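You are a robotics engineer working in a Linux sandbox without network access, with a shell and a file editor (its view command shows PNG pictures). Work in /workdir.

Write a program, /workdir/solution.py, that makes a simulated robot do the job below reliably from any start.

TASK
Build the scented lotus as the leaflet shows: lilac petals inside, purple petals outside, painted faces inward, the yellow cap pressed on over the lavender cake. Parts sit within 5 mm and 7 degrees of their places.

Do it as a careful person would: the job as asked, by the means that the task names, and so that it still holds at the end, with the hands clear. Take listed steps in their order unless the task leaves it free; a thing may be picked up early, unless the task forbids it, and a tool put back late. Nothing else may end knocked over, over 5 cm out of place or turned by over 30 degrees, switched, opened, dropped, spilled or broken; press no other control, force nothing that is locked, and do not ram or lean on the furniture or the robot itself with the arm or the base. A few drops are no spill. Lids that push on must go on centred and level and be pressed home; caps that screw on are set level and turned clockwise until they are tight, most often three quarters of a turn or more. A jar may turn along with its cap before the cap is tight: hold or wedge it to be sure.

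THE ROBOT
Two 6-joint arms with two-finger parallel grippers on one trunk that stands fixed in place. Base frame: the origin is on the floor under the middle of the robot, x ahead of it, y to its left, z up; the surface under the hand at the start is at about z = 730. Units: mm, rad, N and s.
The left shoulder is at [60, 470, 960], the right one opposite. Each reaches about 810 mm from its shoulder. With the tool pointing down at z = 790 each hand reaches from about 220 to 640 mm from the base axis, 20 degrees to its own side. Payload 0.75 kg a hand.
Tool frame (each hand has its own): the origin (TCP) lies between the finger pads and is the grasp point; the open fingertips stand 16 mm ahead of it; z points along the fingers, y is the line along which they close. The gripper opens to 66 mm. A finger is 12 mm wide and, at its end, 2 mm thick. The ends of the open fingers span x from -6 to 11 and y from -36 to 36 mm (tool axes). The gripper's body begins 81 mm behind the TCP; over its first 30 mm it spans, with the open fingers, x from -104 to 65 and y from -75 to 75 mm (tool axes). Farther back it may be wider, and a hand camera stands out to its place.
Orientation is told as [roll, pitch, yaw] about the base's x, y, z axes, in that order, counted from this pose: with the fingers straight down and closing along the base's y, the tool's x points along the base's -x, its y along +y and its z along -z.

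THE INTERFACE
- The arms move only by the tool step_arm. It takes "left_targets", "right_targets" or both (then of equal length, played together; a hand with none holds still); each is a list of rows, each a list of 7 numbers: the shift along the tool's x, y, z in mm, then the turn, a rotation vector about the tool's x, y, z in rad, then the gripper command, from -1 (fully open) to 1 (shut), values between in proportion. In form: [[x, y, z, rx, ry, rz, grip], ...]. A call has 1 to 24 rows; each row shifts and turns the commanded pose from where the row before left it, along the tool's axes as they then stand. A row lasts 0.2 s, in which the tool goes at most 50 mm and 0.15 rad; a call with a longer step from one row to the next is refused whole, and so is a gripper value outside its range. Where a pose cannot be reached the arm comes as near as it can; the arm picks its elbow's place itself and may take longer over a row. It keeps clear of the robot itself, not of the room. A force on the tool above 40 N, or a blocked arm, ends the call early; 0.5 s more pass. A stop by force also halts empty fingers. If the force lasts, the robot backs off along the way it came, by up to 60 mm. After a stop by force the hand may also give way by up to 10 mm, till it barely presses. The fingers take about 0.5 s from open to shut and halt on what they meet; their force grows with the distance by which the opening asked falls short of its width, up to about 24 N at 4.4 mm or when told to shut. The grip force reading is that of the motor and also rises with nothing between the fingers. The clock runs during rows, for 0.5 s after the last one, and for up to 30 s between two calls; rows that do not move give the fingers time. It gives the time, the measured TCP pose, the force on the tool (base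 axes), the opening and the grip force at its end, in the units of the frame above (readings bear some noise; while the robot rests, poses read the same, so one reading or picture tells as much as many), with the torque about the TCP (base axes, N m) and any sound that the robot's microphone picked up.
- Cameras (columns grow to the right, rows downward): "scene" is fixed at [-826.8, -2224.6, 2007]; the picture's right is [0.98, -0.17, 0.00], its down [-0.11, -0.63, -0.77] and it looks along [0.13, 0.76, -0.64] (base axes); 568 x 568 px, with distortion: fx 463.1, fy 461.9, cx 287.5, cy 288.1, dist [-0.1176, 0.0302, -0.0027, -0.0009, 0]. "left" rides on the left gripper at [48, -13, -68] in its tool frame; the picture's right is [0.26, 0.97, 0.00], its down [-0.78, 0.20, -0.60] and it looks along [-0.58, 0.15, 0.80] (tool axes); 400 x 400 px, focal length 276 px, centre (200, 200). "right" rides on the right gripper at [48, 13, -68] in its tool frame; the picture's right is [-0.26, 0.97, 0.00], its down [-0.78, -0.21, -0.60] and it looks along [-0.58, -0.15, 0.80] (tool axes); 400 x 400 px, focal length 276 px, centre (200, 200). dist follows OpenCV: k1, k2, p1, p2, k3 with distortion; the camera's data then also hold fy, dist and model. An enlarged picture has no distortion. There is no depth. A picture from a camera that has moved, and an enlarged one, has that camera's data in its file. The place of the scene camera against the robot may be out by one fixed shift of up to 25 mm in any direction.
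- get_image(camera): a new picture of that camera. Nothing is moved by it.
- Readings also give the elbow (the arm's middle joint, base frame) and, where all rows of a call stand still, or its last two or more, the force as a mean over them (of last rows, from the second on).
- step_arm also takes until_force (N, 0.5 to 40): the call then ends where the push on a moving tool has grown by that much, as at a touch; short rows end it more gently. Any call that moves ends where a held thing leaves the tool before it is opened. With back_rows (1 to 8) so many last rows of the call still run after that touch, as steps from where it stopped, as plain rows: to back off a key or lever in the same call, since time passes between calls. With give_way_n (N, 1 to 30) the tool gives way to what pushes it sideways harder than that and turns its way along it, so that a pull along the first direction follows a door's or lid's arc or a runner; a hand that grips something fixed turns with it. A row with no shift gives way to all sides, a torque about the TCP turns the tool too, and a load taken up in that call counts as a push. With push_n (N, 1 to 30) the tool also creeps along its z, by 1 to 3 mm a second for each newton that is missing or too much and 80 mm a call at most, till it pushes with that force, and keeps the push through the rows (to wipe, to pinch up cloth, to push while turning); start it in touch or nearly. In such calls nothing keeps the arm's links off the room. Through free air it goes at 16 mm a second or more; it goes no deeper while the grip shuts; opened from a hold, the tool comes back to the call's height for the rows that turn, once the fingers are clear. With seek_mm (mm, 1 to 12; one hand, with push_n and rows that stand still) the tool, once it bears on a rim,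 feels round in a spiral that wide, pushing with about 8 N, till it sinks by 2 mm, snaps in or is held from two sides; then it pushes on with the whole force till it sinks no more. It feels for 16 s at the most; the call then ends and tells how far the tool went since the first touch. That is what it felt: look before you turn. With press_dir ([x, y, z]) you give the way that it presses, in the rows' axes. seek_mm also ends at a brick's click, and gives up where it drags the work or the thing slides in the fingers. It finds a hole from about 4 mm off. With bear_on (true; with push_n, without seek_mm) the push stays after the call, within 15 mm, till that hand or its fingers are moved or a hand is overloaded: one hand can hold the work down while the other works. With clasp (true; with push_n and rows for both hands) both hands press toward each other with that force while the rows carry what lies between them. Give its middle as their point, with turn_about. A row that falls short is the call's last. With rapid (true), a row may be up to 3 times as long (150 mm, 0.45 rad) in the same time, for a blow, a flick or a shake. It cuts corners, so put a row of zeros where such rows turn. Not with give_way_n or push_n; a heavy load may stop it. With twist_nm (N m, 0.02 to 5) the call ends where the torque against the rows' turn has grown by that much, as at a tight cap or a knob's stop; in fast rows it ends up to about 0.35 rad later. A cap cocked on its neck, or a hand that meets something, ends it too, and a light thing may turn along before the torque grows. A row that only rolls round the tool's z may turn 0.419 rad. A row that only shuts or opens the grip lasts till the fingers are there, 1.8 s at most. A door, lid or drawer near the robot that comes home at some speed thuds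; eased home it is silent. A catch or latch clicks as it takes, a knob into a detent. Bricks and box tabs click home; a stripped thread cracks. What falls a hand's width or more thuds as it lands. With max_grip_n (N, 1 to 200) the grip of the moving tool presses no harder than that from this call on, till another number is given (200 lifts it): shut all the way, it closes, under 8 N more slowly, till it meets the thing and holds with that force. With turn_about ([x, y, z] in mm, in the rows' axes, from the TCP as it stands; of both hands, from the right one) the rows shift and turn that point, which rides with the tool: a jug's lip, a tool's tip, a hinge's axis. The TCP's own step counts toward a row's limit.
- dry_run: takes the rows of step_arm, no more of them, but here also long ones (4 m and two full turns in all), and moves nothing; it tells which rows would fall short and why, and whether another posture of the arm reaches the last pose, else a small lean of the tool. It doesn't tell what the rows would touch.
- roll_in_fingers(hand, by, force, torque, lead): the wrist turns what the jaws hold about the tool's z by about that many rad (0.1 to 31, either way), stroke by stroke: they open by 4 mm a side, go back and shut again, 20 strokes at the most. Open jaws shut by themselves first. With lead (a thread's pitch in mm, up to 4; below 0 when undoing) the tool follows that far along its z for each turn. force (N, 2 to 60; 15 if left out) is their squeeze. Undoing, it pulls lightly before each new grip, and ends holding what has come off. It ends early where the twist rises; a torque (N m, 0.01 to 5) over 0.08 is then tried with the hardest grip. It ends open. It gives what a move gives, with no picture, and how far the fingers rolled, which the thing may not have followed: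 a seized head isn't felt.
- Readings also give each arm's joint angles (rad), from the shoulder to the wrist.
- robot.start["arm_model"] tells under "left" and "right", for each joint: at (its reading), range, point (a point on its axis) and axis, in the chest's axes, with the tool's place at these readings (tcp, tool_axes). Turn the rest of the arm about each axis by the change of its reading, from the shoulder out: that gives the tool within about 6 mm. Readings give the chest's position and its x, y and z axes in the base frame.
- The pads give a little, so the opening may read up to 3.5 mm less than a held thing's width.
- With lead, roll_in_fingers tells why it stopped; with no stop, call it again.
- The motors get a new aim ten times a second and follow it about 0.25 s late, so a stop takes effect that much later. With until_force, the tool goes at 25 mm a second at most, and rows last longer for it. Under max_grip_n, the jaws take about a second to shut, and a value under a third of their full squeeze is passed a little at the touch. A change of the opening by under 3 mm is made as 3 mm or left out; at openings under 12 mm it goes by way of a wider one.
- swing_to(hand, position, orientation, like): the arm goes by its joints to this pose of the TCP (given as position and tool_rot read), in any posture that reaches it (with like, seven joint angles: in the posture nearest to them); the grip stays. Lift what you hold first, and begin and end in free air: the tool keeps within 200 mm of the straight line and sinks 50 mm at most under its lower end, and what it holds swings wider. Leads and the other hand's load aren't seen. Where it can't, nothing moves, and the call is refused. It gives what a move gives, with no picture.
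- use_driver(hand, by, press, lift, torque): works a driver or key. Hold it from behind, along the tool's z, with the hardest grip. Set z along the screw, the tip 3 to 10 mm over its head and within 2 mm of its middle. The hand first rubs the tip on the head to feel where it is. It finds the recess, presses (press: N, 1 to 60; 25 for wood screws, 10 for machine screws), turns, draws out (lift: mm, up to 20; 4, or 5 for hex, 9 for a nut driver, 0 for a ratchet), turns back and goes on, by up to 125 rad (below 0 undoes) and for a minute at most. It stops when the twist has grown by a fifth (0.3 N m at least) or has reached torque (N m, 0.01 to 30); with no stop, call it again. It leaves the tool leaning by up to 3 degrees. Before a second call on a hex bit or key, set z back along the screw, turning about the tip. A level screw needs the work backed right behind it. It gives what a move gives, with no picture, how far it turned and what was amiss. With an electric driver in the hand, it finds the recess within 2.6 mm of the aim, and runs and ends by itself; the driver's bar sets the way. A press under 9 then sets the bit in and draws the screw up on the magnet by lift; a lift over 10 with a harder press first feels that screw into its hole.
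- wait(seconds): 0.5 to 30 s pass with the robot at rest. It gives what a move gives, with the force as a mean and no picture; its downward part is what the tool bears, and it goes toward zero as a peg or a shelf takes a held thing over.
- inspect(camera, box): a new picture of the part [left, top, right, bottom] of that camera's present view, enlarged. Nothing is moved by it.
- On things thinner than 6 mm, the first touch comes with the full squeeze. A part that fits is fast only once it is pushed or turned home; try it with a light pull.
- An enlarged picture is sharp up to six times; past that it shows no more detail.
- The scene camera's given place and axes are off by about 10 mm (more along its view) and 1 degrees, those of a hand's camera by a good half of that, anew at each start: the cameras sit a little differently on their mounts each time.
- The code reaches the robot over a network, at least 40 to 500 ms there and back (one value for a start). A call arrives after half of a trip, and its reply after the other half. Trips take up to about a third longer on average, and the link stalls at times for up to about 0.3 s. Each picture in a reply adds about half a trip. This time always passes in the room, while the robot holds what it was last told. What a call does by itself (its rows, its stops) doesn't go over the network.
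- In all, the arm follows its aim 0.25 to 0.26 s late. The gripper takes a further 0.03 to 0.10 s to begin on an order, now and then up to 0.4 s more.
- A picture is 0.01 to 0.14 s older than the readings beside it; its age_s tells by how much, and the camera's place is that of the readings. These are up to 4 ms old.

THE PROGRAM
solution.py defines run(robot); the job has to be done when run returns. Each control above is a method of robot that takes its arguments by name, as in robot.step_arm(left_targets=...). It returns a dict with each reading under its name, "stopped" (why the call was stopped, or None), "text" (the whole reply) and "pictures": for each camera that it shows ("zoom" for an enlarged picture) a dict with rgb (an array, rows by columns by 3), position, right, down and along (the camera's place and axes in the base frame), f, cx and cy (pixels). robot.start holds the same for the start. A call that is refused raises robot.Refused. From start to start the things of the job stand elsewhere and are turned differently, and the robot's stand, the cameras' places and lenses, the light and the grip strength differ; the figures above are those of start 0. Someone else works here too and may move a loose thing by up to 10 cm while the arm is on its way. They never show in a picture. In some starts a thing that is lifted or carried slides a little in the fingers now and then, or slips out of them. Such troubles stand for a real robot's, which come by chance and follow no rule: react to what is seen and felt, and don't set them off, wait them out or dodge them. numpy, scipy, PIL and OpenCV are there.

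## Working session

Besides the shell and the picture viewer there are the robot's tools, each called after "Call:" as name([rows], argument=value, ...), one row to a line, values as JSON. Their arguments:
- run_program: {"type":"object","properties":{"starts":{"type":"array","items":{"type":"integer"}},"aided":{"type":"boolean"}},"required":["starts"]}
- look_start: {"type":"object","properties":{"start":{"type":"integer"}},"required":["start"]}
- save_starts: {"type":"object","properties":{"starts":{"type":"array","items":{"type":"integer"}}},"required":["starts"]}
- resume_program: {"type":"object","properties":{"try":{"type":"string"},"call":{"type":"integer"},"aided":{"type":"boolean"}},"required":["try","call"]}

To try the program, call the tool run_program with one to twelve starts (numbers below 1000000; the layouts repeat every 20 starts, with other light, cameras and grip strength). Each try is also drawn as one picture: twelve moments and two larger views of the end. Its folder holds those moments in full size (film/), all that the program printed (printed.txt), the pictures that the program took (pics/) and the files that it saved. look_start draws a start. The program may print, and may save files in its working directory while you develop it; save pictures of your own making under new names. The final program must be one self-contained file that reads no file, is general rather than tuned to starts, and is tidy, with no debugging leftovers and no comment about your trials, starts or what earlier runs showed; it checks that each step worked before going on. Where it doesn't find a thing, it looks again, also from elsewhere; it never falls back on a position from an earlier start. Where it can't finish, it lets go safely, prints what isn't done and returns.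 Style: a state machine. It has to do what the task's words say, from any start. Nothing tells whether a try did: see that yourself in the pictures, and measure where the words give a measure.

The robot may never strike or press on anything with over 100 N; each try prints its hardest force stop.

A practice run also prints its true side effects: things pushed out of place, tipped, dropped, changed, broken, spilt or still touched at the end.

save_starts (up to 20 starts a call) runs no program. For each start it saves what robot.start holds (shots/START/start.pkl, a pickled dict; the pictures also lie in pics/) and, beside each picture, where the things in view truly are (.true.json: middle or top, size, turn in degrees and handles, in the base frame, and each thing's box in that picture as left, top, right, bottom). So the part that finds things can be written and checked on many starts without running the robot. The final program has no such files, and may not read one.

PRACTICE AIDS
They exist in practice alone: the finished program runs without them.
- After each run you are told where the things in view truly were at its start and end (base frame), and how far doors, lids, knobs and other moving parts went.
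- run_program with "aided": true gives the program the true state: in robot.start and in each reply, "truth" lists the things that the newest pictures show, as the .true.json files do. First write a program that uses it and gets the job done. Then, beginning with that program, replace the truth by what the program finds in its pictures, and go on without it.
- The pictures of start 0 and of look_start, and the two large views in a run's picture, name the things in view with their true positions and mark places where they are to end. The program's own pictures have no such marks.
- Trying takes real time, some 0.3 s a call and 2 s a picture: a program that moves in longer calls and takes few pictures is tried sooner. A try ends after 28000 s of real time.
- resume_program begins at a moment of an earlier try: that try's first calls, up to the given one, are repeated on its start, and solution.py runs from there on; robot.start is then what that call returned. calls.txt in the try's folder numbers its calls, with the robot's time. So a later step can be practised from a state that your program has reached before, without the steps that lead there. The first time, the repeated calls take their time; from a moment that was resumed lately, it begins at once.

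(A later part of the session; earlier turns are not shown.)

```bash
cd /workdir && cat src/j_job.py
```

```text
# ----------------------------------------------------------- state machine

PETAL_HEIGHT = 165.0
STATIONS = [  # target against the base (x, y to the arm's side), and azimuth, elevation and distance of the camera
    [(-70, 270, 185, 70, 420), (-150, 220, 165, 62, 340), (-40, 300, 145, 55, 420), (10, 280, 225, 52, 400)],
    [(-150, 80, 140, 75, 380), (-130, 260, 205, 60, 330), (-100, 470, 190, 75, 400), (80, 450, 160, 55, 400),
     (0, 300, 170, 45, 350), (90, 180, 130, 60, 400)],
]


class Job:
    """Each state is a method that does one thing, checks it and returns the next state."""

    def __init__(self, robot):
        self.cell = Cell(robot)
        self.visits = Counter()
        self.arm = self.part = self.grasp = self.goal = self.held = self.origin = None
        self.home, self.turned, self.turn_left, self.axle = None, 0.0, 0.0, 55.0
        self.sequences = {}
        self.shots, self.decoys = [], []
        self.last_seen = self.trouble = None
        self.watched = self.reviewed = False

    def run(self):
        state = self.calibrate
        while state:
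            if self.count(state, 1) > 16:
                state = self.stop if self.trouble else self.give_up
            log("STATE", state.__name__)
            try:
                state = state()
            except Setback as setback:
                print("Setback:", str(setback)[:110], log("SETBACK", setback))
                state = self.recover

    def count(self, state, more=0):
        """How often a state has been entered with this many parts built in."""
        key = state.__name__, len(self.cell.built()), self.trouble
        self.visits[key] += more
        return self.visits[key]

    @property
    def handling(self):
        return HANDLING[self.part.model]

    @property
    def is_round(self):
        return self.part.model in SEATS

    def rest(self, arm):
        if np.abs(arm.resting - arm.q).max() > 0.05:
            self.arm, acting = arm, self.arm
            arm.go(arm.resting)
            self.arm = acting

    def engage(self, arm, opening=WIDE_OPEN):
        """Makes an empty arm the acting one, with the other out of its way."""
        self.rest(arm.other)
        self.arm = arm
        arm.anchor()
        if abs(arm.opening - opening) > 3:
            arm.set_opening(opening)
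        return arm

    def free_arms(self, point):
        arms = [arm for arm in self.cell.arms.values() if arm.load is None]
        return sorted(arms, key=lambda arm: np.linalg.norm(SHOULDER[arm.hand] - point))

    # ----- what comes next

    def choose(self):
        cell = self.cell
        if cell.base is None:
            return self.calibrate
        if cell.base_lost:
            return self.find_base
        if self.held is not None:
            return self.carry
        if self.trouble:
            return self.stop
        model = next((part.model for part in cell.parts if not part.fitted), None)
        if model is None:
            return self.stop if self.reviewed else self.review
        for self.part in cell.loose(model):
            if self.part.seat is not None and any(np.allclose(self.part.seat, seat) for seat in proper_seats(model)):
                return self.check
        if self.last_seen is not None:
            return self.look_near
        if cell.missing() and self.count(self.survey) < (2 if cell.loose(model) else 4):
            return self.survey
        if not cell.loose(model):
            return self.give_up
        cell.unseen, self.reviewed = 0.0, False
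        self.part = min(cell.loose(model), key=lambda part: (part.holder is not None, np.linalg.norm(cell.pose(part)[:2, 3])))
        if self.is_round:
            self.goal = Goal(SEATS[model], cell.base)
            return self.examine
        seat, turn_wanted = next(step for step in self.sequence(model) if not cell.is_taken(step[0], cell.built()))
        self.goal, self.turn_left = Goal(seat, cell.base), turn_wanted - self.base_turn()
        return self.turn_base if abs(self.turn_left) > rad(12) and self.part.holder is not None else self.plan

    def sequence(self, model):
        """The seats for one kind of petal, each with the turn of the base that brings it to hand."""
        if model not in self.sequences:
            middle = np.mean([self.cell.pose(part)[:3, 3] for part in self.cell.loose(model)], 0)
            towards = heading(min(SHOULDER.values(), key=lambda s: np.linalg.norm(s - middle)) - self.home[:3, 3])
            handy = min(range(model is PURPLE, 10, 2), key=lambda k: abs(wrap(heading(self.home[:, 0]) + rad(36) * k - towards)))
            self.sequences[model] = [(PETAL_SEATS[(handy + 2 * step) % 10], -rad(72) * step) for step in range(5)][::1 if model is LILAC else -1]
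        return self.sequences[model]

    def base_turn(self):
        """How far the base stands turned from its first pose, whole turns included."""
        self.turned += wrap(heading(self.cell.base[:, 0]) - heading(self.home[:, 0]) - self.turned)
        return self.turned

    def plan(self):
        cell, part = self.cell, self.part
        if self.is_round:
            plan = plan_across(cell, part, part.place, [self.goal])
        elif part.holder is None and part.seat is None:
            plan = plan_across(cell, part, part.place, parking_goals(cell, part))
        else:
            plan = plan_by_faces(cell, part, [self.goal]) or plan_by_faces(cell, part, parking_goals(cell, part) * (part.seat is None))
        if not plan:
            return self.make_room
        self.grasp, self.goal = plan
        log("grasp", self.grasp.arm.hand, self.grasp.grip[:3, 2], self.grasp.cost, self.grasp.opening, self.goal.target[:3, 3])
        return self.approach

    def make_room(self):
        """Parks in an outer socket the petal that stands nearest to a part that no arm can get at."""
        cell, spot = self.cell, apply(self.cell.pose(self.part), self.part.model.middle)
        near = [(np.linalg.norm((part.place[:3, 3] - spot)[:2]), part) for part in cell.parts if part.holder is not None and part is not self.part]
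        distance, petal = min(near, key=lambda entry: entry[0], default=(np.inf, None))
        plan = distance < 140 and plan_by_faces(cell, petal, parking_goals(cell, petal)[::2])
        if not plan:
            raise Setback(f"no arm can get at the {self.part.model.name}")
        self.part, (self.grasp, self.goal) = petal, plan
        return self.approach

    # ----- getting to know the scene

    def shoot(self, arm):
        self.shots.append((arm, arm.q, arm.opening, self.cell.robot.get_image(camera=arm.hand)["pictures"][arm.hand]))
        return self.views()[-1]

    def views(self):
        return [arm.view(picture, q, opening) for arm, q, opening, picture in self.shots]

    def calibrate(self):
        cell = self.cell
        for arm in cell.arms.values():
            self.arm = arm
            arm.anchor()
            if self.count(self.calibrate) > 1:
                arm.face(np.array([450, -SIDE[arm.hand] * 60 * self.count(self.calibrate), TABLE]), [(np.pi, rad(70), d) for d in (420, 360)])
            self.shoot(arm)
            calibrate_mount(arm, self.shots[-1][3])
        centre, score = spot_base(self.views(), cell.rig.level)
        if score < 0.2:
            raise Setback("the base is not in view")
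        self.shots = []
        cell.lay_out(centre)
        for arm in cell.arms.values():
            self.arm, towards, sightings = arm, heading(SHOULDER[arm.hand] - centre), 0
            for aside, elevation, distance in ((0, 68, 300), (45, 55, 340), (-40, 60, 320), (20, 50, 300), (-20, 75, 340)):
                sides = [(towards + rad(aside * f), rad(elevation - e), distance + 4 * e) for f in (1, 0.7, 0.4) for e in (0, 8, 14)]
                if sightings < 3 and arm.face(centre + 25 * Z, sides) is not None:
                    self.shoot(arm)
                    if arm.hand not in cell.rig.mounts:
                        calibrate_mount(arm, self.shots[-1][3])
                    if calibrate_on_base(arm, self.views()[-1]):
                        centre, sightings = cell.rig.base()[:3, 3], sightings + 1
            self.rest(arm)
            if sightings < 2:
                raise Setback(f"the {arm.hand} camera does not make out the base")
        cell.base = self.home = cell.rig.base()
        for arm in cell.arms.values():
            arm.tone = board_tone([view for view, shot in zip(self.views(), self.shots) if shot[0] is arm], cell.base)
        cell.lay_out(cell.base[:3, 3])
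        return self.survey

    def survey(self):
        """Looks over both halves of the board, from other sides each time."""
        cell, tries = self.cell, self.count(self.survey) - 1
        cell.unseen = PETAL_HEIGHT if len(cell.holders) < 10 else 0.0
        for arm in cell.arms.values():
            side = -SIDE[self.engage(arm).hand]
            for x, y, azimuth, elevation, distance in STATIONS[tries % 2]:
                sides = [(side * rad(azimuth + 20 * (tries // 2)), rad(elevation - e), distance - d) for e in (0, 6, 12) for d in (0, 40, 80)]
                if arm.face(self.home[:3, 3] + [x, side * y, 35], sides) is not None:
                    self.shoot(arm)
        self.take_stock(floor_grid(self.home[:3, 3] - 70 * X, (260, 620)), (15,), 0.3)
        return self.choose

    def look_near(self):
        """Looks for a part round the place where it was last."""
        cell, spot, self.last_seen = self.cell, self.last_seen * [1, 1, 0] + self.cell.rig.level * Z, None
        arm, ways = self.engage(self.free_arms(spot)[0]), []
        sides = arm.vantages(spot[None] + 20 * Z, cell.screen(), (72, 60, 50), (380, 320))
        for _ in range(3):
            way = arm.face(spot + 20 * Z, [s for s in sides if all(direction(*s[:2]) @ w < np.cos(rad(28)) for w in ways)])
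            if way is not None:
                ways.append(way)
                self.shoot(arm)
        grid = floor_grid(spot, (200, 200))
        self.take_stock(grid[grid[:, 0, 0] < self.home[0, 3] + 190], (8, 22, 42), 0.45)
        return self.choose

    def take_stock(self, grid, heights, least):
        """Gives a place to each missing part that the pictures taken show."""
        cell, views = self.cell, self.views()
        for part in cell.missing() if views and grid.size else ():
            if part.model in SEATS:
                found = [(score - 0.25 * sum(np.linalg.norm(point - decoy) < 30 for decoy in self.decoys), point)
                         for score, point in round_candidates(views, part.model, grid, heights)]
                score, point = max(found, key=lambda f: f[0], default=(0, None))
                log("found", part.model.name, *found)
                if score > least:
                    part.place = shift(*point - part.model.middle)
        if views and grid.size and any(part.model not in SEATS for part in cell.missing()):
            for model, pose in find_petals(cell, views, grid):
                cell.add_petal(model, pose)
        log("parts", *[(p.model.name[:3], p.place[:3, 3].round(), round(heading(p.place[:, 0]) * 57)) for p in cell.parts if p.place is not None])
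        if all(part.model in SEATS for part in cell.missing()) or cell.built():
            self.shots = []

    def lose(self, part, where):
        part.place = part.holder = part.seat = None
        self.last_seen, self.shots = where, []

    def find_base(self):
        """Looks for the base afresh; of the five ways in which it fits, the petals built in tell the right one."""
        cell = self.cell
        arms = self.free_arms(cell.base[:3, 3])
        tries, acting = self.count(self.find_base) - 1, self.arm
        arm = self.engage(arms[tries % len(arms)])
        middle = cell.base[:3, 3] + 30 * Z
        sides = arm.vantages(middle[None], lambda points, eye: np.zeros(1), (72, 60, 50), (400, 340))
        if arm.face(middle, sides[tries // 2 % 5:]) is not None:
            view = arm.look()
            fit = search_base(view, cell.rig.level)
            if fit is not None:
                cell.base = level_pose(max((same_way(fit.pose, cell.base) @ turn(Z, rad(72) * k) for k in range(5)),
                                           key=lambda pose: petal_agreement(cell, view, pose)), cell.rig.level)
                sight_base(cell, [view], loose=8)
        if self.held is not None:
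            self.rest(arm)
            self.arm = acting
        return self.choose

    def examine(self):
        """Looks closely at a round part from two sides to learn how it stands or lies."""
        cell, part, model = self.cell, self.part, self.part.model
        middle, ways, wide, close = apply(cell.pose(part), model.middle), [], [], []
        arm, ball = self.engage(self.free_arms(middle)[0]), 1.3 * model.radius * np.vstack([np.eye(3), -np.eye(3)[:2]])
        for _ in range(2):
            sides = arm.vantages(middle + ball, cell.screen([part]), (62, 48, 76, 36), (200, 260, 330, 400))
            way = arm.face(middle, [s for s in sides if all(direction(*s[:2]) @ w < np.cos(rad(35)) for w in ways)])
            if way is None:
                break
            ways.append(way)
            wide.append(arm.look())
            heights = (middle[2] - cell.rig.level,) if len(wide) == 1 else range(3, 64, 6)
            found = round_candidates(wide, model, floor_grid(middle * [1, 1, 0] + cell.rig.level * Z, (45, 45)), heights)
            if not found:
                break
            middle = found[0][1]
            close.append(arm.zoom(middle + 1.5 * ball))
        fit = close and sight_posture(cell, close, part, middle)
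        if not fit or fit.match < 0.45:
            self.decoys.append(middle)
            self.lose(part, middle)
            raise Setback(f"the {model.name} is not where it was")
        part.place, part.seat = squared(model, fit.pose), None
        if model is CAKE and part.place[2, 2] < 0:
            part.place = part.place @ about(model.middle, np.pi * Y)
        log("examined", apply(part.place, model.middle), part.place[:3, 2], middle)
        if is_home(model, inverse(self.goal.target) @ part.place) and self.count(self.examine) % 2 == 0:
            part.place, part.seat = None, self.goal.seat
            return self.check
        return self.plan

    # ----- turning the base

    def turn_base(self):
        cell = self.cell
        handles = [k for k in range(1, 10, 2) if not cell.is_taken(PETAL_SEATS[k], cell.riders())]
        strokes = base_strokes(cell, handles, self.home[:3, 3], self.turn_left, self.axle)
        if not strokes:
            return self.plan
        stroke, arm = strokes[0], self.engage(strokes[0].arm, SOCKET_OPENING)
        log("stroke", arm.hand, stroke.grip[:3, 2], stroke.grip[:3, 0], stroke.cost)
        arm.go(arm.joints_for(cell.base @ stroke.grip @ shift(0, 0, -40)))
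        planned = cell.base
        seen = sight_base(cell, [arm.look()])
        arm.slide(seen @ stroke.grip, 8)
        arm.settle(seen @ stroke.grip, PAD, (1.5, 2.5, 2.5))
< truncated lines 301-321 >
...lide(arm.pose @ shift(0, 0, -40), pivot=PAD)
        sight_base(cell, [arm.look()], loose=10)
        log("base now", gap(self.home, cell.base) * [1, 1, 1, 57.3, 57.3, 57.3])
        return self.choose

    # ----- taking a part

    def take_poses(self):
        """The tool's pose just clear of the part and its pose on the part."""
        arm, part, pose = self.arm, self.part, self.cell.pose(self.part)
        if not self.grasp.by_faces:
            tool = (squared(part.model, pose) if self.is_round else pose) @ self.grasp.take @ self.grasp.grip
            tool = arm.nearest(tool, apply(tool, PAD))
            return tool @ shift(0, 0, -45), tool
        foot, tool = apply(pose, 10 * Z), pose @ self.grasp.grip
        if part.holder is not None:
            tool = about(foot, 0.6 * swing(pose[:3, 2], Z)) @ tool
        tool, over_tip = arm.nearest(tool, foot), apply(pose, (part.model.length + 20) * Z)
        return arm.nearest(shift(*over_tip - apply(tool, PAD)) @ tool, over_tip), tool

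    def approach(self):
        part, cell = self.part, self.cell
        arm = self.engage(self.grasp.arm, self.grasp.opening)
        above = self.take_poses()[0]
        arm.go(arm.joints_for(arm.taking_in(above, cell.pose(part)[:3, 3]) if self.grasp.by_faces else above))
        if part.seat is not None:
            views = [arm.look()]
            fit, error = sight_seated(cell, views, part, sight_base(cell, views))
            if fit.match < 0.5:
                self.lose(part, cell.pose(part)[:3, 3])
                raise Setback(f"the {part.model.name} is not in its socket")
            return self.take
        if part.holder is not None:
            fit, seat = sight_stand(cell, [arm.look()], part)
            cell.holders[part.holder] = level_pose(fit.pose, cell.rig.level) if fit.match > 0.55 else cell.holders[part.holder]
        else:
            fit, seat = sight_loose(cell, [arm.look(), arm.zoom(apply(part.place, part.model.points), 20)], part), np.eye(4)
        log("loose", fit.match, fit.count, gap(part.place, fit.pose @ seat) * [1, 1, 1, 57, 57, 57], apply(fit.pose @ seat, part.model.middle))
        if fit.match < 0.55:
            self.lose(part, part.place[:3, 3])
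            raise Setback(f"the {part.model.name} is not where it was")
        part.place = fit.pose @ seat
        return self.take

    def take(self):
        arm, part, grasp = self.arm, self.part, self.grasp
        above, tool = self.take_poses()
        if np.linalg.norm(apply(above, PAD) - apply(arm.pose, PAD)) > 3:
            arm.slide(above, 8, PAD)
        arm.slide(tool, 10, PAD)
        arm.settle(tool, PAD, (2, 2, 2) if grasp.by_faces else (1.5, 1.5, 1.0))
        arm.shut(self.handling.squeeze)
        log("grip", arm.opening, self.cell.reading[arm.hand + "_grasp_force"])
        if not self.holding():
            raise Setback(f"the {part.model.name} is not between the fingers")
        pose = self.cell.pose(part)
        self.held = inverse(grasp.grip) if grasp.by_faces else inverse(arm.pose) @ pose @ grasp.take
        self.held[1, 3] = 0
        way_out = pose[:3, 2] if grasp.by_faces and part.holder is None else Z
        self.origin = pose, arm.pose, (part.place, part.holder, part.seat)
        arm.load, part.place, part.holder, part.seat = apply(self.held, part.model.points), None, None, None
        arm.slide(shift(*32 * way_out) @ arm.pose, 5, apply(self.held, 10 * Z))
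        return self.carry

    def holding(self):
        return max(self.grasp.width - 5, 1.2) < self.grasp.arm.opening < self.grasp.width + 4

    # ----- putting it in

    def tool_over(self, height):
        """The tool pose at which the held part stands so high over its goal."""
        goal = self.goal
        target = lifted(goal.target, height) if goal.base is None else goal.target @ shift(0, 0, height)
        if self.is_round:
            planned = target @ self.grasp.put @ self.grasp.grip @ self.held
            target = frame(rotation(swing(planned[:3, 2], target[:3, 2])) @ planned[:3, :3], target[:3, 3])
        return target @ inverse(self.held)

    def hover(self):
        return self.tool_over(self.handling.travel + 16)

    def offset(self):
        """The held part's pose against its goal."""
        return inverse(self.goal.target) @ self.arm.pose @ self.held

    def carry(self):
        self.arm = arm = self.grasp.arm
        self.rest(arm.other)
        self.watched = False
        if self.goal.base is not None:
            self.goal.base = self.cell.base
        q = arm.joints_for(self.hover())
        path = None if q is None else arm.route(q)
        if path is None:
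            return self.put_away
        arm.play(path)
        return self.post_lookout if self.grasp.by_faces else self.align

    def post_lookout(self):
        """The own camera sees a petal that is held by its faces edge-on, so the other hand's camera comes to see its face."""
        arm, pose = self.arm, self.arm.pose @ self.held
        blade = apply(pose, self.part.model.points[self.part.model.points[:, 2] < self.handling.hold])
        sides = arm.other.vantages(blade, self.cell.screen(extra=[arm.body]), (45, 33, 57), (300, 360, 250), pose[:3, 0])
        self.arm = arm.other
        self.arm.anchor()
        self.watched = self.arm.face(blade.mean(0), sides[:45]) is not None
        log("lookout", self.watched, unit(self.arm.camera[:3, 3] - blade.mean(0)), unit(self.arm.camera[:3, 3] - blade.mean(0)) @ pose[:3, 0])
        self.arm = arm
        return self.align

    def measure(self):
        """Sights the held part and, in the same pictures, the base."""
        cell, arm, model, goal = self.cell, self.arm, self.part.model, self.goal
        pose, bodies = arm.pose @ self.held, []
        views = own = [arm.look(), arm.zoom(apply(pose, np.array(list(product((-20, 20), (-20, 20), (-12, 28))))))]
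        if goal.base is not None:
            goal.base = sight_base(cell, own, [(model, pose)])
            bodies = [(BASE, goal.base)]
        if self.watched:
            views = [arm.other.zoom(np.vstack([apply(pose, model.points), base_outline(goal.base)]))]
            fit = fit_base(cell, views, [(model, pose), arm.body])
            if fit.match > 0.5:
                views[0].pose = goal.base @ inverse(fit.pose) @ views[0].pose
            bodies.append(arm.body)
        held = sight_held(arm, views, model, self.held, cell.screen(extra=bodies), own * self.watched) if self.holding() else None
        if held is None:
            raise Setback(f"the {model.name} does not show in the hand")
        self.held, arm.load = held, apply(held, model.points)

    def align(self):
        self.measure()
        move = gap(self.arm.pose @ self.held, self.hover() @ self.held)
        log("offset", self.offset()[:3, 3], move[3:] * 57)
        if self.arm.joints_for(self.tool_over(0)) is None:
            return self.put_away
        if np.linalg.norm(move[:3]) > 8 or np.linalg.norm(move[3:]) > rad(4):
            self.arm.slide(self.hover(), 5)
            return self.align
        return self.set_down if self.goal.base is None else self.enter

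    def lower(self, *heights, force=0.0):
        """Takes the held part through these heights over its goal; tells the height that it has reached."""
        arm, target = self.arm, self.goal.target
        stops = [arm.pose, *(self.tool_over(height) for height in heights)]
        lines = [arm.line(a, b, 5.5) for a, b in zip(stops, stops[1:])]
        if None in lines:
            raise Setback(f"the {arm.hand} arm cannot reach the place of the {self.part.model.name}")
        arm.follow(sum(lines, []), force=-force * target[:3, 2], point=self.held[:3, 3])
        log("lower", heights[-1], force, self.offset()[:3, 3], target[:3, :3].T @ self.cell.reading[arm.hand + "_wrist_force"], arm.opening, self.cell.reading.get("heard"))
        return self.offset()[2, 3]

    def enter(self):
        travel = self.handling.travel
        self.lower(travel + 10, travel + 4.5)
        self.arm.settle(self.tool_over(travel + 4.5), self.held[:3, 3], (1.2, 1.2, 3), 2)
        log("mouth", self.offset()[:3, 3])
        return self.back_off if self.lower(max(travel - 8, 0)) > 0.77 * travel else self.press

    def back_off(self):
        self.arm.slide(shift(*6 * self.goal.target[:3, 2]) @ self.arm.pose, 6)
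        self.arm.slide(self.hover(), 6)
        return self.align if self.count(self.back_off) % 4 else self.put_away

    def press(self):
        model, handling = self.part.model, self.handling
        for force in range(0, handling.push + 1, 4):
            height = self.lower(-2 if handling.push else -0.5, force=force)
            if model is CAP and "snap" in self.cell.reading.get("heard", ""):
                break
            if height > handling.travel * 0.6 and force or np.hypot(*self.offset()[:2, 3]) > 7:
                return self.back_off
        if model not in (CAKE, CAP):
            self.measure()
            log("pressed", self.offset()[:3, 3], self.offset()[:3, 2] * 57)
            if not is_home(model, self.offset(), 1 if model is CUP else 1.4):
                return self.back_off
        return self.release

    def set_down(self):
        self.lower(6, -1.5)
        return self.release

    def put_away(self):
        """Gets rid of a part that cannot be fitted as it is held, so that it can be taken anew."""
        cell, arm, part, (place, tool, _) = self.cell, self.grasp.arm, self.part, self.origin
        self.arm = arm
        if not self.is_round:
            room = arm.room(alone=True)
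            costs = [(posture_cost(room, [arm.joints_for(goal.target @ shift(0, 0, z) @ inverse(self.held)) for z in (25, 40)]) +
                      3 * np.allclose(goal.seat, self.goal.seat), goal) for goal in parking_goals(cell, part)]
            cost, self.goal = min(costs, key=lambda entry: entry[0], default=(np.inf, self.goal))
            if cost == np.inf:
                raise Setback(f"no socket can take the {part.model.name}")
            return self.carry
        tool = lifted(tool, apply(place, part.model.points)[:, 2].min() - apply(tool, arm.load)[:, 2].min())
        arm.go(arm.joints_for(lifted(tool, 30)))
        arm.slide(tool, 4)
        self.goal = Goal(tool @ self.held)
        return self.release

    def release(self):
        arm, part, goal = self.arm, self.part, self.goal
        arm.relax()
        arm.set_opening(min(arm.opening + self.handling.let_go, self.grasp.opening))
        arm.load = self.held = None
        part.place, part.seat = (goal.seat, None) if goal.base is None else (None, goal.seat)
        way_out = 90 * goal.target[:3, 2] if self.grasp.by_faces else 40 * Z if self.is_round else -50 * arm.pose[:3, 2]
        arm.slide(shift(*way_out) @ arm.pose, 10, PAD)
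        return self.choose

    # ----- checking

    def check(self):
        """Looks at a part in its seat from the side; one that twice does not seem home is taken anew."""
        cell, part, model = self.cell, self.part, self.part.model
        pose, again = cell.pose(part), self.count(self.check) % 2 == 0
        points = apply(pose, model.points[model.points[:, 2] > self.handling.travel])
        for arm in self.arm, self.arm.other:
            distances, normal = ((220, 280), None) if self.is_round else ((280, 340), pose[:3, 0])
            sides = arm.vantages(points, cell.screen([part]), (50, 40, 62), distances, normal)
            if self.engage(arm).face(points.mean(0), sides[3 * again:]) is not None:
                break
        views = [arm.look(), arm.zoom(np.vstack([points, pose[:3, 3]]))]
        fit, error = sight_seated(cell, views, part, sight_base(cell, views))
        part.fitted = fit.match > 0.5 and is_home(model, error)
        if again and not part.fitted:
            if fit.match > 0.5:
                part.seat = part.seat @ error
            else:
                self.lose(part, pose[:3, 3])
            raise Setback(f"the {model.name} does not sit home")
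        return self.choose

    def review(self):
        """Looks at the whole flower from both sides; what does not plainly sit home is checked closely."""
        cell, doubtful = self.cell, self.cell.parts[2:]
        outline = np.vstack([apply(cell.pose(part), part.model.points) for part in cell.parts])
        for skip, arm in product((1, 2), cell.arms.values()):
            sides = arm.vantages(outline, cell.screen(cell.parts), (58, 48), (400, 350))
            if doubtful and self.engage(arm).face(outline.mean(0), sides[skip:]) is not None:
                views = [arm.look(), arm.zoom(outline)]
                base = sight_base(cell, views)
                for part in list(doubtful):
                    fit, error = sight_seated(cell, views, part, base)
                    if fit.match > 0.55 and fit.count > 60 and is_home(part.model, error):
                        doubtful.remove(part)
        for part in doubtful:
            part.fitted = False
        self.reviewed = True
        return self.choose

    # ----- setbacks and the end

    def recover(self):
        """Backs the acting arm out, after sorting out whether it still holds its part."""
        arm, part = self.arm, self.part
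        if self.held is not None and not self.holding():
            at = (self.grasp.arm.pose @ self.held)[:3, 3]
            self.grasp.arm.load = self.held = None
            if self.goal.base is not None and np.linalg.norm(at - self.goal.target[:3, 3]) < self.handling.travel:
                part.seat = self.goal.seat
            elif np.linalg.norm(at - self.origin[0][:3, 3]) < 18:
                part.place, part.holder, part.seat = self.origin[2]
            else:
                self.lose(part, at)
        if arm is not None:
            arm.anchor()
            way_out = -70 * arm.pose[:3, 2]
            if arm.load is not None:
                way_out = 30 * ((arm.pose @ self.held)[:3, 2] if self.grasp.by_faces else Z)
            elif arm.opening < WIDE_OPEN - 3:
                arm.set_opening(min(arm.opening + 12, WIDE_OPEN))
            if arm.room()(arm.q) < 50:
                arm.follow(arm.line(arm.pose, shift(*way_out) @ arm.pose, 8, PAD) or [arm.q])
        return self.choose

    def give_up(self):
        """Puts down what is in the hand before the job is broken off."""
        self.trouble = "broken off"
        return self.stop if self.held is None else self.put_away

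    def stop(self):
        cell = self.cell
        undone = [part.model.name for part in cell.parts if not part.fitted]
        for arm in cell.arms.values():
            try:
                if arm.load is not None:
                    arm.lay_down()
                self.rest(arm)
            except Setback as setback:
                print(f"The {arm.hand} arm is not clear: {setback}")
        print("Not done, not built in: " + ", ".join(undone) if undone else "The lotus is built.")


def run(robot):
    Job(robot).run()
```

```bash
cd /workdir && sed -n 285,326p src/j_job.py; cat src/h_plan.py
```

```text
    # ----- turning the base

    def turn_base(self):
        cell = self.cell
        handles = [k for k in range(1, 10, 2) if not cell.is_taken(PETAL_SEATS[k], cell.riders())]
        strokes = base_strokes(cell, handles, self.home[:3, 3], self.turn_left, self.axle)
        if not strokes:
            return self.plan
        stroke, arm = strokes[0], self.engage(strokes[0].arm, SOCKET_OPENING)
        log("stroke", arm.hand, stroke.grip[:3, 2], stroke.grip[:3, 0], stroke.cost)
        arm.go(arm.joints_for(cell.base @ stroke.grip @ shift(0, 0, -40)))
        planned = cell.base
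        seen = sight_base(cell, [arm.look()])
        arm.slide(seen @ stroke.grip, 8)
        arm.settle(seen @ stroke.grip, PAD, (1.5, 2.5, 2.5))
        cell.base_lost = True
        arm.shut(200)
        width = arm.opening
        if abs(width - 2 * BASE.HALF_SOCKET[1]) > 3:
            raise Setback("the socket is not between the fingers")
        grip, correction = inverse(seen) @ arm.pose, seen @ inverse(planned)
        for leg in stroke.legs:
            way = (leg[-1] @ grip)[:3, 3] - (leg[-2] @ grip)[:3, 3]
            drag = BASE_DRAG * unit(way) * min(1, np.linalg.norm(way)) * (leg is stroke.legs[0] or leg is stroke.legs[-1])
            path = [arm.joints_near(correction @ pose @ grip, apply(pose @ grip, PAD)) for pose in leg]
            if any(q is None for q in path):
                break
            arm.follow(path, force=drag, point=PAD)
            cell.base = level_pose(arm.pose @ inverse(grip), cell.rig.level)
            log("leg", arm.opening, gap(correction @ leg[-1] @ grip, arm.pose) * [1, 1, 1, 57, 57, 57], cell.reading[arm.hand + "_wrist_force"], cell.reading[arm.hand + "_torque"])
            if abs(arm.opening - width) > 1.8:
                self.axle = min(self.axle + 10, 75)
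                break
        arm.relax()
        arm.set_opening(SOCKET_OPENING)
        arm.slide(arm.pose @ shift(0, 0, -40), pivot=PAD)
        sight_base(cell, [arm.look()], loose=10)
        log("base now", gap(self.home, cell.base) * [1, 1, 1, 57.3, 57.3, 57.3])
        return self.choose

    # ----- taking a part


# ---------------------------------------------------------------- planning

LEAST_ROOM = 3.0


@dataclass(frozen=True)
class Handling:
    """How a kind of part is gripped and fitted. Heights count from the part's underside."""
    hold: float        # height of the finger pads on the part
    width: float       # its width there
    opening: float     # opening of the fingers on the way to it
    squeeze: float     # grip force
    travel: float      # how far it goes in after it meets its mouth
    push: float        # force that seats it
    let_go: float      # how far the fingers open to let it go


HANDLING = {
    CUP: Handling(18.5, 42.0, 60, 15, 10.6, 4, 7),
    CAKE: Handling(26.0, 30.0, 48, 4, 20.0, 0, 13),
    CAP: Handling(13.0, 47.0, 66, 20, 6.0, 28, 11),
    LILAC: Handling(LILAC.length - 75, 4.0, 34, 200, 20.0, 8, 11),
    PURPLE: Handling(PURPLE.length - 75, 4.0, 34, 200, 20.0, 8, 11),
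}
SEATS = {CUP: shift(0, 0, 24), CAKE: shift(0, 0, 30), CAP: shift(0, 0, 44)}


PETAL_SEATS = [socket @ shift(0, 0, -HANDLING[LILAC].travel) for socket in BASE.sockets]
WIDE_OPEN = 66.0


def proper_seats(model):
    return [SEATS[model]] if model in SEATS else PETAL_SEATS[model is PURPLE::2]


@dataclass
class Grasp:
    """A way for an arm to hold a part, with the turns that leave the part looking the same when taken and when put."""
    arm: Arm
    grip: np.ndarray   # the tool's pose on the part
    width: float
    opening: float
    by_faces: bool = False
    take: np.ndarray = None
    put: np.ndarray = None
    cost: float = 0.0


@dataclass
class Goal:
    """Where a part is to go: a seat on the base, or with no base a place on the open board."""
    seat: np.ndarray
    base: np.ndarray = None

    @property
    def target(self):
        return self.seat if self.base is None else self.base @ self.seat


def grip_pose(height, yaw, lean):
    """The tool pointing down at a point on a part's axis, leaned about the line along which the fingers close."""
    return shift(0, 0, height) @ turn(Z, yaw) @ DOWN @ turn(Y, lean) @ shift(*-PAD)


def upright(pose):
    """The pose with its z axis set plumb, about a point 10 mm up the axis."""
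    return about(apply(pose, 10 * Z), swing(pose[:3, 2], Z)) @ pose


def awkwardness(q):
    return 0.2 * abs(q[3]) + 0.05 * abs(q[5]) + 2 * max(0, 0.8 - q[2]) + 2 * max(0, 0.7 - q[4]) + \
        3 * np.maximum(0, 0.15 - np.minimum(q - JOINT_MIN, JOINT_MAX - q)).sum()


def posture_cost(room, postures, ample=25.0, margin=0.0):
    """How awkward and how tight these joint angles are; infinite if any of them cannot be had."""
    if any(q is None or np.minimum(q - JOINT_MIN, JOINT_MAX - q).min() < margin for q in postures):
        return np.inf
    free = min(room(q) for q in postures)
    return np.inf if free < LEAST_ROOM else max(map(awkwardness, postures)) + 4 * max(0, 1 - free / ample) ** 2


def symmetries(model):
    """The turns after which a part looks the same."""
    spins = [turn(Z, rad(a)) for a in range(0, 360, 10 if model in SEATS else 360)]
    return spins + [about(model.middle, np.pi * Y) @ spin for spin in spins if model is CAKE]


def best_turn(arm, room, turns, pose, grip, ample):
    """The cheapest of a part's turns at which the arm can come down on it, with reach to spare for a tilt: (cost, turn)."""
    options = [(np.inf, None)]
    for spin in turns:
        tool = pose @ spin @ grip
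        low = arm.joints_for(tool) if tool[2, 2] < -0.5 and abs(tool[2, 1]) < 0.6 else None
        if low is not None:
            postures = [low, arm.joints_for(lifted(tool, 32)), arm.joints_for(tool @ shift(0, 0, -45))]
            cost = posture_cost(room, postures, ample, 0.04)
            cost += sum(arm.joints_for(tool @ about(PAD, tilt * Y)) is None for tilt in (-0.09, -0.06, -0.03, 0.03, 0.06, 0.09))
            options.append((cost + 1.5 * np.arccos(min(-tool[2, 2], 1)) ** 2 + 6 * tool[2, 1] ** 2, spin))
    return min(options, key=lambda option: option[0])


def side_grips(model, seating):
    """Grips across a part's width. Some can seat it; others serve to lay it down in a better way."""
    if model not in SEATS:
        leans = (50, 56, 62) if seating else (56, 70, 90, 110, 124)
        return [grip_pose(model.waist, yaw, rad(lean)) for yaw in (0, np.pi) for lean in (leans if seating else np.r_[leans, np.negative(leans)])]
    leans = (10, 20, 28, 36, 44, 52) if seating else (20, 36, 44, 52, 70, 90, 110, 120, 128, 136, 144)
    return [grip_pose(HANDLING[model].hold if seating else model.length / 2, 0, lean) for lean in rad(np.r_[0, leans, np.negative(leans)])]


def side_takes(cell, part, source, seating):
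    """Ways to take a part across its width, best first."""
    model, takes, turns = part.model, [], symmetries(part.model)
    width, widest = (HANDLING[model].width, HANDLING[model].opening) if model in SEATS else (2 * model.half_width(model.waist), WIDE_OPEN)
    for arm, opening in product(cell.arms.values(), (widest, width + 8)):
        room = arm.room([part], opening, alone=True)
        for grip in side_grips(model, seating):
            cost, spin = best_turn(arm, room, turns, source, grip, 25)
            if cost < np.inf:
                takes.append(Grasp(arm, grip, width, opening, take=spin, cost=cost + 1.5 * (opening < widest)))
    return sorted(takes, key=lambda g: g.cost)


def best_put(cell, part, takes, goal):
    """The best of these grasps for putting the part at the goal, or None."""
    best, nest = None, [part, "disc", *(other for other in cell.built() if other.model in SEATS)]
    turns = [spin for spin in symmetries(part.model) if spin[2, 2] > 0]
    for take in takes:
        if best and take.cost > best.cost:
            break
        room = take.arm.room([part] if goal.base is None else nest, take.width + 4, alone=True)
        cost, spin = best_turn(take.arm, room, turns, goal.target, take.grip, 25 if goal.base is None else 8)
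        if take.cost + cost < (best.cost if best else np.inf):
            best = replace(take, put=spin, cost=take.cost + cost)
    return best


def free_spots(cell, part):
    """Places on the board, between the holders, with the most room round them."""
    hull = cv2.convexHull(np.float32([pose[:2, 3] for pose in [cell.base, *cell.holders]]))
    spots = floor_grid(cell.base[:3, 3], (200, 400), 20.0).reshape(-1, 3)
    spots = spots[[cv2.pointPolygonTest(hull, tuple(spot[:2]), True) > -10 for spot in spots]]
    rooms = np.linalg.norm(spots[:, None, :2] - cell.obstacles([part])[:, :2], axis=2).min(1)
    return spots[peaks(spots, rooms, 45, 70, 6)]


def resting_poses(cell, part):
    """Poses in which a part can be left on the open board: upright first, then lying."""
    model, spots = part.model, free_spots(cell, part)
    height, rolls = (model.radius, [0]) if model in SEATS else (model.HALF_THICK, [0, np.pi])
    lying = [shift(*spot + height * Z) @ turn(Z, rad(a)) @ turn(Y, np.pi / 2) @ turn(Z, roll) @ shift(*-model.middle)
             for spot in spots for a in range(0, 360, 45) for roll in rolls]
    points = cell.obstacles([part])
    lying = [pose for pose in lying if np.linalg.norm(apply(pose, model.points)[:, None] - points, axis=2).min() > 20]
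    return [shift(*spot) for spot in spots if model in SEATS] + lying


def plan_across(cell, part, source, goals):
    """A grasp across the part that takes it to one of the goals, else to a place from which one does: (grasp, goal)."""
    def onward(pose):
        takes = side_takes(cell, part, pose, True)
        plans = [(best_put(cell, part, takes, goal), goal) for goal in goals]
        return min((plan for plan in plans if plan[0]), key=lambda plan: plan[0].cost, default=None)

    direct = onward(source)
    takes = [] if direct else side_takes(cell, part, source, False)
    for rest in resting_poses(cell, part) if takes else ():
        if np.linalg.norm(apply(rest, part.model.middle) - apply(source, part.model.middle)) < 25 and abs(rest[:3, 2] @ source[:3, 2]) > 0.95:
            continue
        grasp = best_put(cell, part, takes, Goal(rest))
        if grasp and onward(rest):
            return grasp, Goal(rest)
    return direct


def plan_by_faces(cell, part, goals):
    """The best way to draw a standing petal out by its faces and slide it into one of the goals: (grasp, goal)."""
    handling, plans = HANDLING[part.model], []
    source = cell.pose(part) if part.holder is None else upright(part.place)
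    for arm in cell.arms.values():
        at_source, at_target = (arm.room([part], opening, alone=True) for opening in (handling.opening, 12))
        for yaw, lean in product(rad(np.array([90, -90])), rad(np.array([0, -6, -12, 5]))):
            grip = grip_pose(handling.hold, yaw, lean)
            q = arm.joints_near(source @ grip, apply(source, 10 * Z))
            tilt = np.inf if q is None else np.linalg.norm(gap(source @ grip, cell.rig.tool(arm.hand, q))[3:])
            for goal in goals if tilt < rad(8) else ():
                cost = posture_cost(at_source, [q]) + 10 * tilt + 3 * abs(lean + 0.1)
                cost += posture_cost(at_target, [arm.joints_for(goal.target @ shift(0, 0, z) @ grip) for z in (0, 30, 85)])
                if cost < np.inf:
                    plans.append((Grasp(arm, grip, handling.width, handling.opening, True, cost=cost), goal))
    return min(plans, key=lambda plan: plan[0].cost, default=None)


def parking_goals(cell, part):
    """The empty outer sockets, either way round."""
    others = [other for other in cell.riders() if other is not part]
    return [Goal(seat @ turn(Z, way), cell.base) for seat in proper_seats(PURPLE) if not cell.is_taken(seat, others) for way in (0, np.pi)]


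@dataclass
class Stroke:
    """A move of the base by an arm that holds one of the empty outer sockets: its legs are lists of base poses."""
    arm: Arm
    grip: np.ndarray
    legs: list
    cost: float


SOCKET_OPENING = 46.0
BASE_DRAG = 5.5


def base_legs(start, socket, centre, angle, axle):
    """Turns the base like a trailer, which asks little twist of the fingers: pull, swing about the axle, push back."""
    first = direction(heading(start[:, 0]) + rad(36) * socket)
    last = rotation(Z * angle) @ first
    ways = np.array([first, last])
    wanted = centre - axle * last - (start[:3, 3] - axle * first)
    pull, push = np.clip(np.linalg.solve(ways @ ways.T + 0.01 * np.eye(2), ways @ wanted), -75, 75)
    pulled = shift(*pull * first) @ start
    swung = [about(pulled[:3, 3] - axle * first, Z * a) @ pulled for a in np.linspace(0, angle, 17)[1:]]

    def straight(pose, way):
        return [shift(*share * way) @ pose for share in np.linspace(0, 1, 7)[1:]]
    return [straight(start, pull * first), swung[:8], swung[8:], straight(swung[-1], push * last)]


def base_strokes(cell, sockets, centre, angle, axle):
    """Ways to turn the base by the angle, or by a part of it, and leave its middle at the centre; best first."""
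    strokes = []
    for share in (1, 0.6, 0.35):
        for arm, socket in product(cell.arms.values(), sockets):
            sweeping = arm.room([*cell.riders(), "disc", *range(10)], SOCKET_OPENING, alone=True)
            gripping = arm.room([socket], SOCKET_OPENING, alone=True)
            legs = base_legs(cell.base, socket, centre, np.clip(angle, -rad(85), rad(85)) * share, axle)
            miss = np.linalg.norm(legs[-1][-1][:3, 3] - centre)
            for yaw, lean in product((0, np.pi), rad(np.array([-30, -20, -10, 0, 10, 20]))):
                grip = BASE.sockets[socket] @ shift(0, 0, -11) @ turn(Y, lean) @ grip_pose(0, yaw, 0)
                cost = posture_cost(gripping, [arm.joints_for(cell.base @ grip @ shift(0, 0, -z)) for z in (0, 25, 50)], margin=0.06)
                if cost < np.inf:
                    tools = [pose @ grip for leg in legs for pose in leg[1::2]]
                    cost += posture_cost(sweeping, [arm.joints_for(tool) for tool in [*tools, tools[-1] @ shift(0, 0, -45)]], margin=0.06)
                if cost < np.inf:
                    strokes.append(Stroke(arm, grip, legs, cost + abs(lean) + miss / 10))
        if strokes:
            break
    return sorted(strokes, key=lambda s: s.cost)
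```

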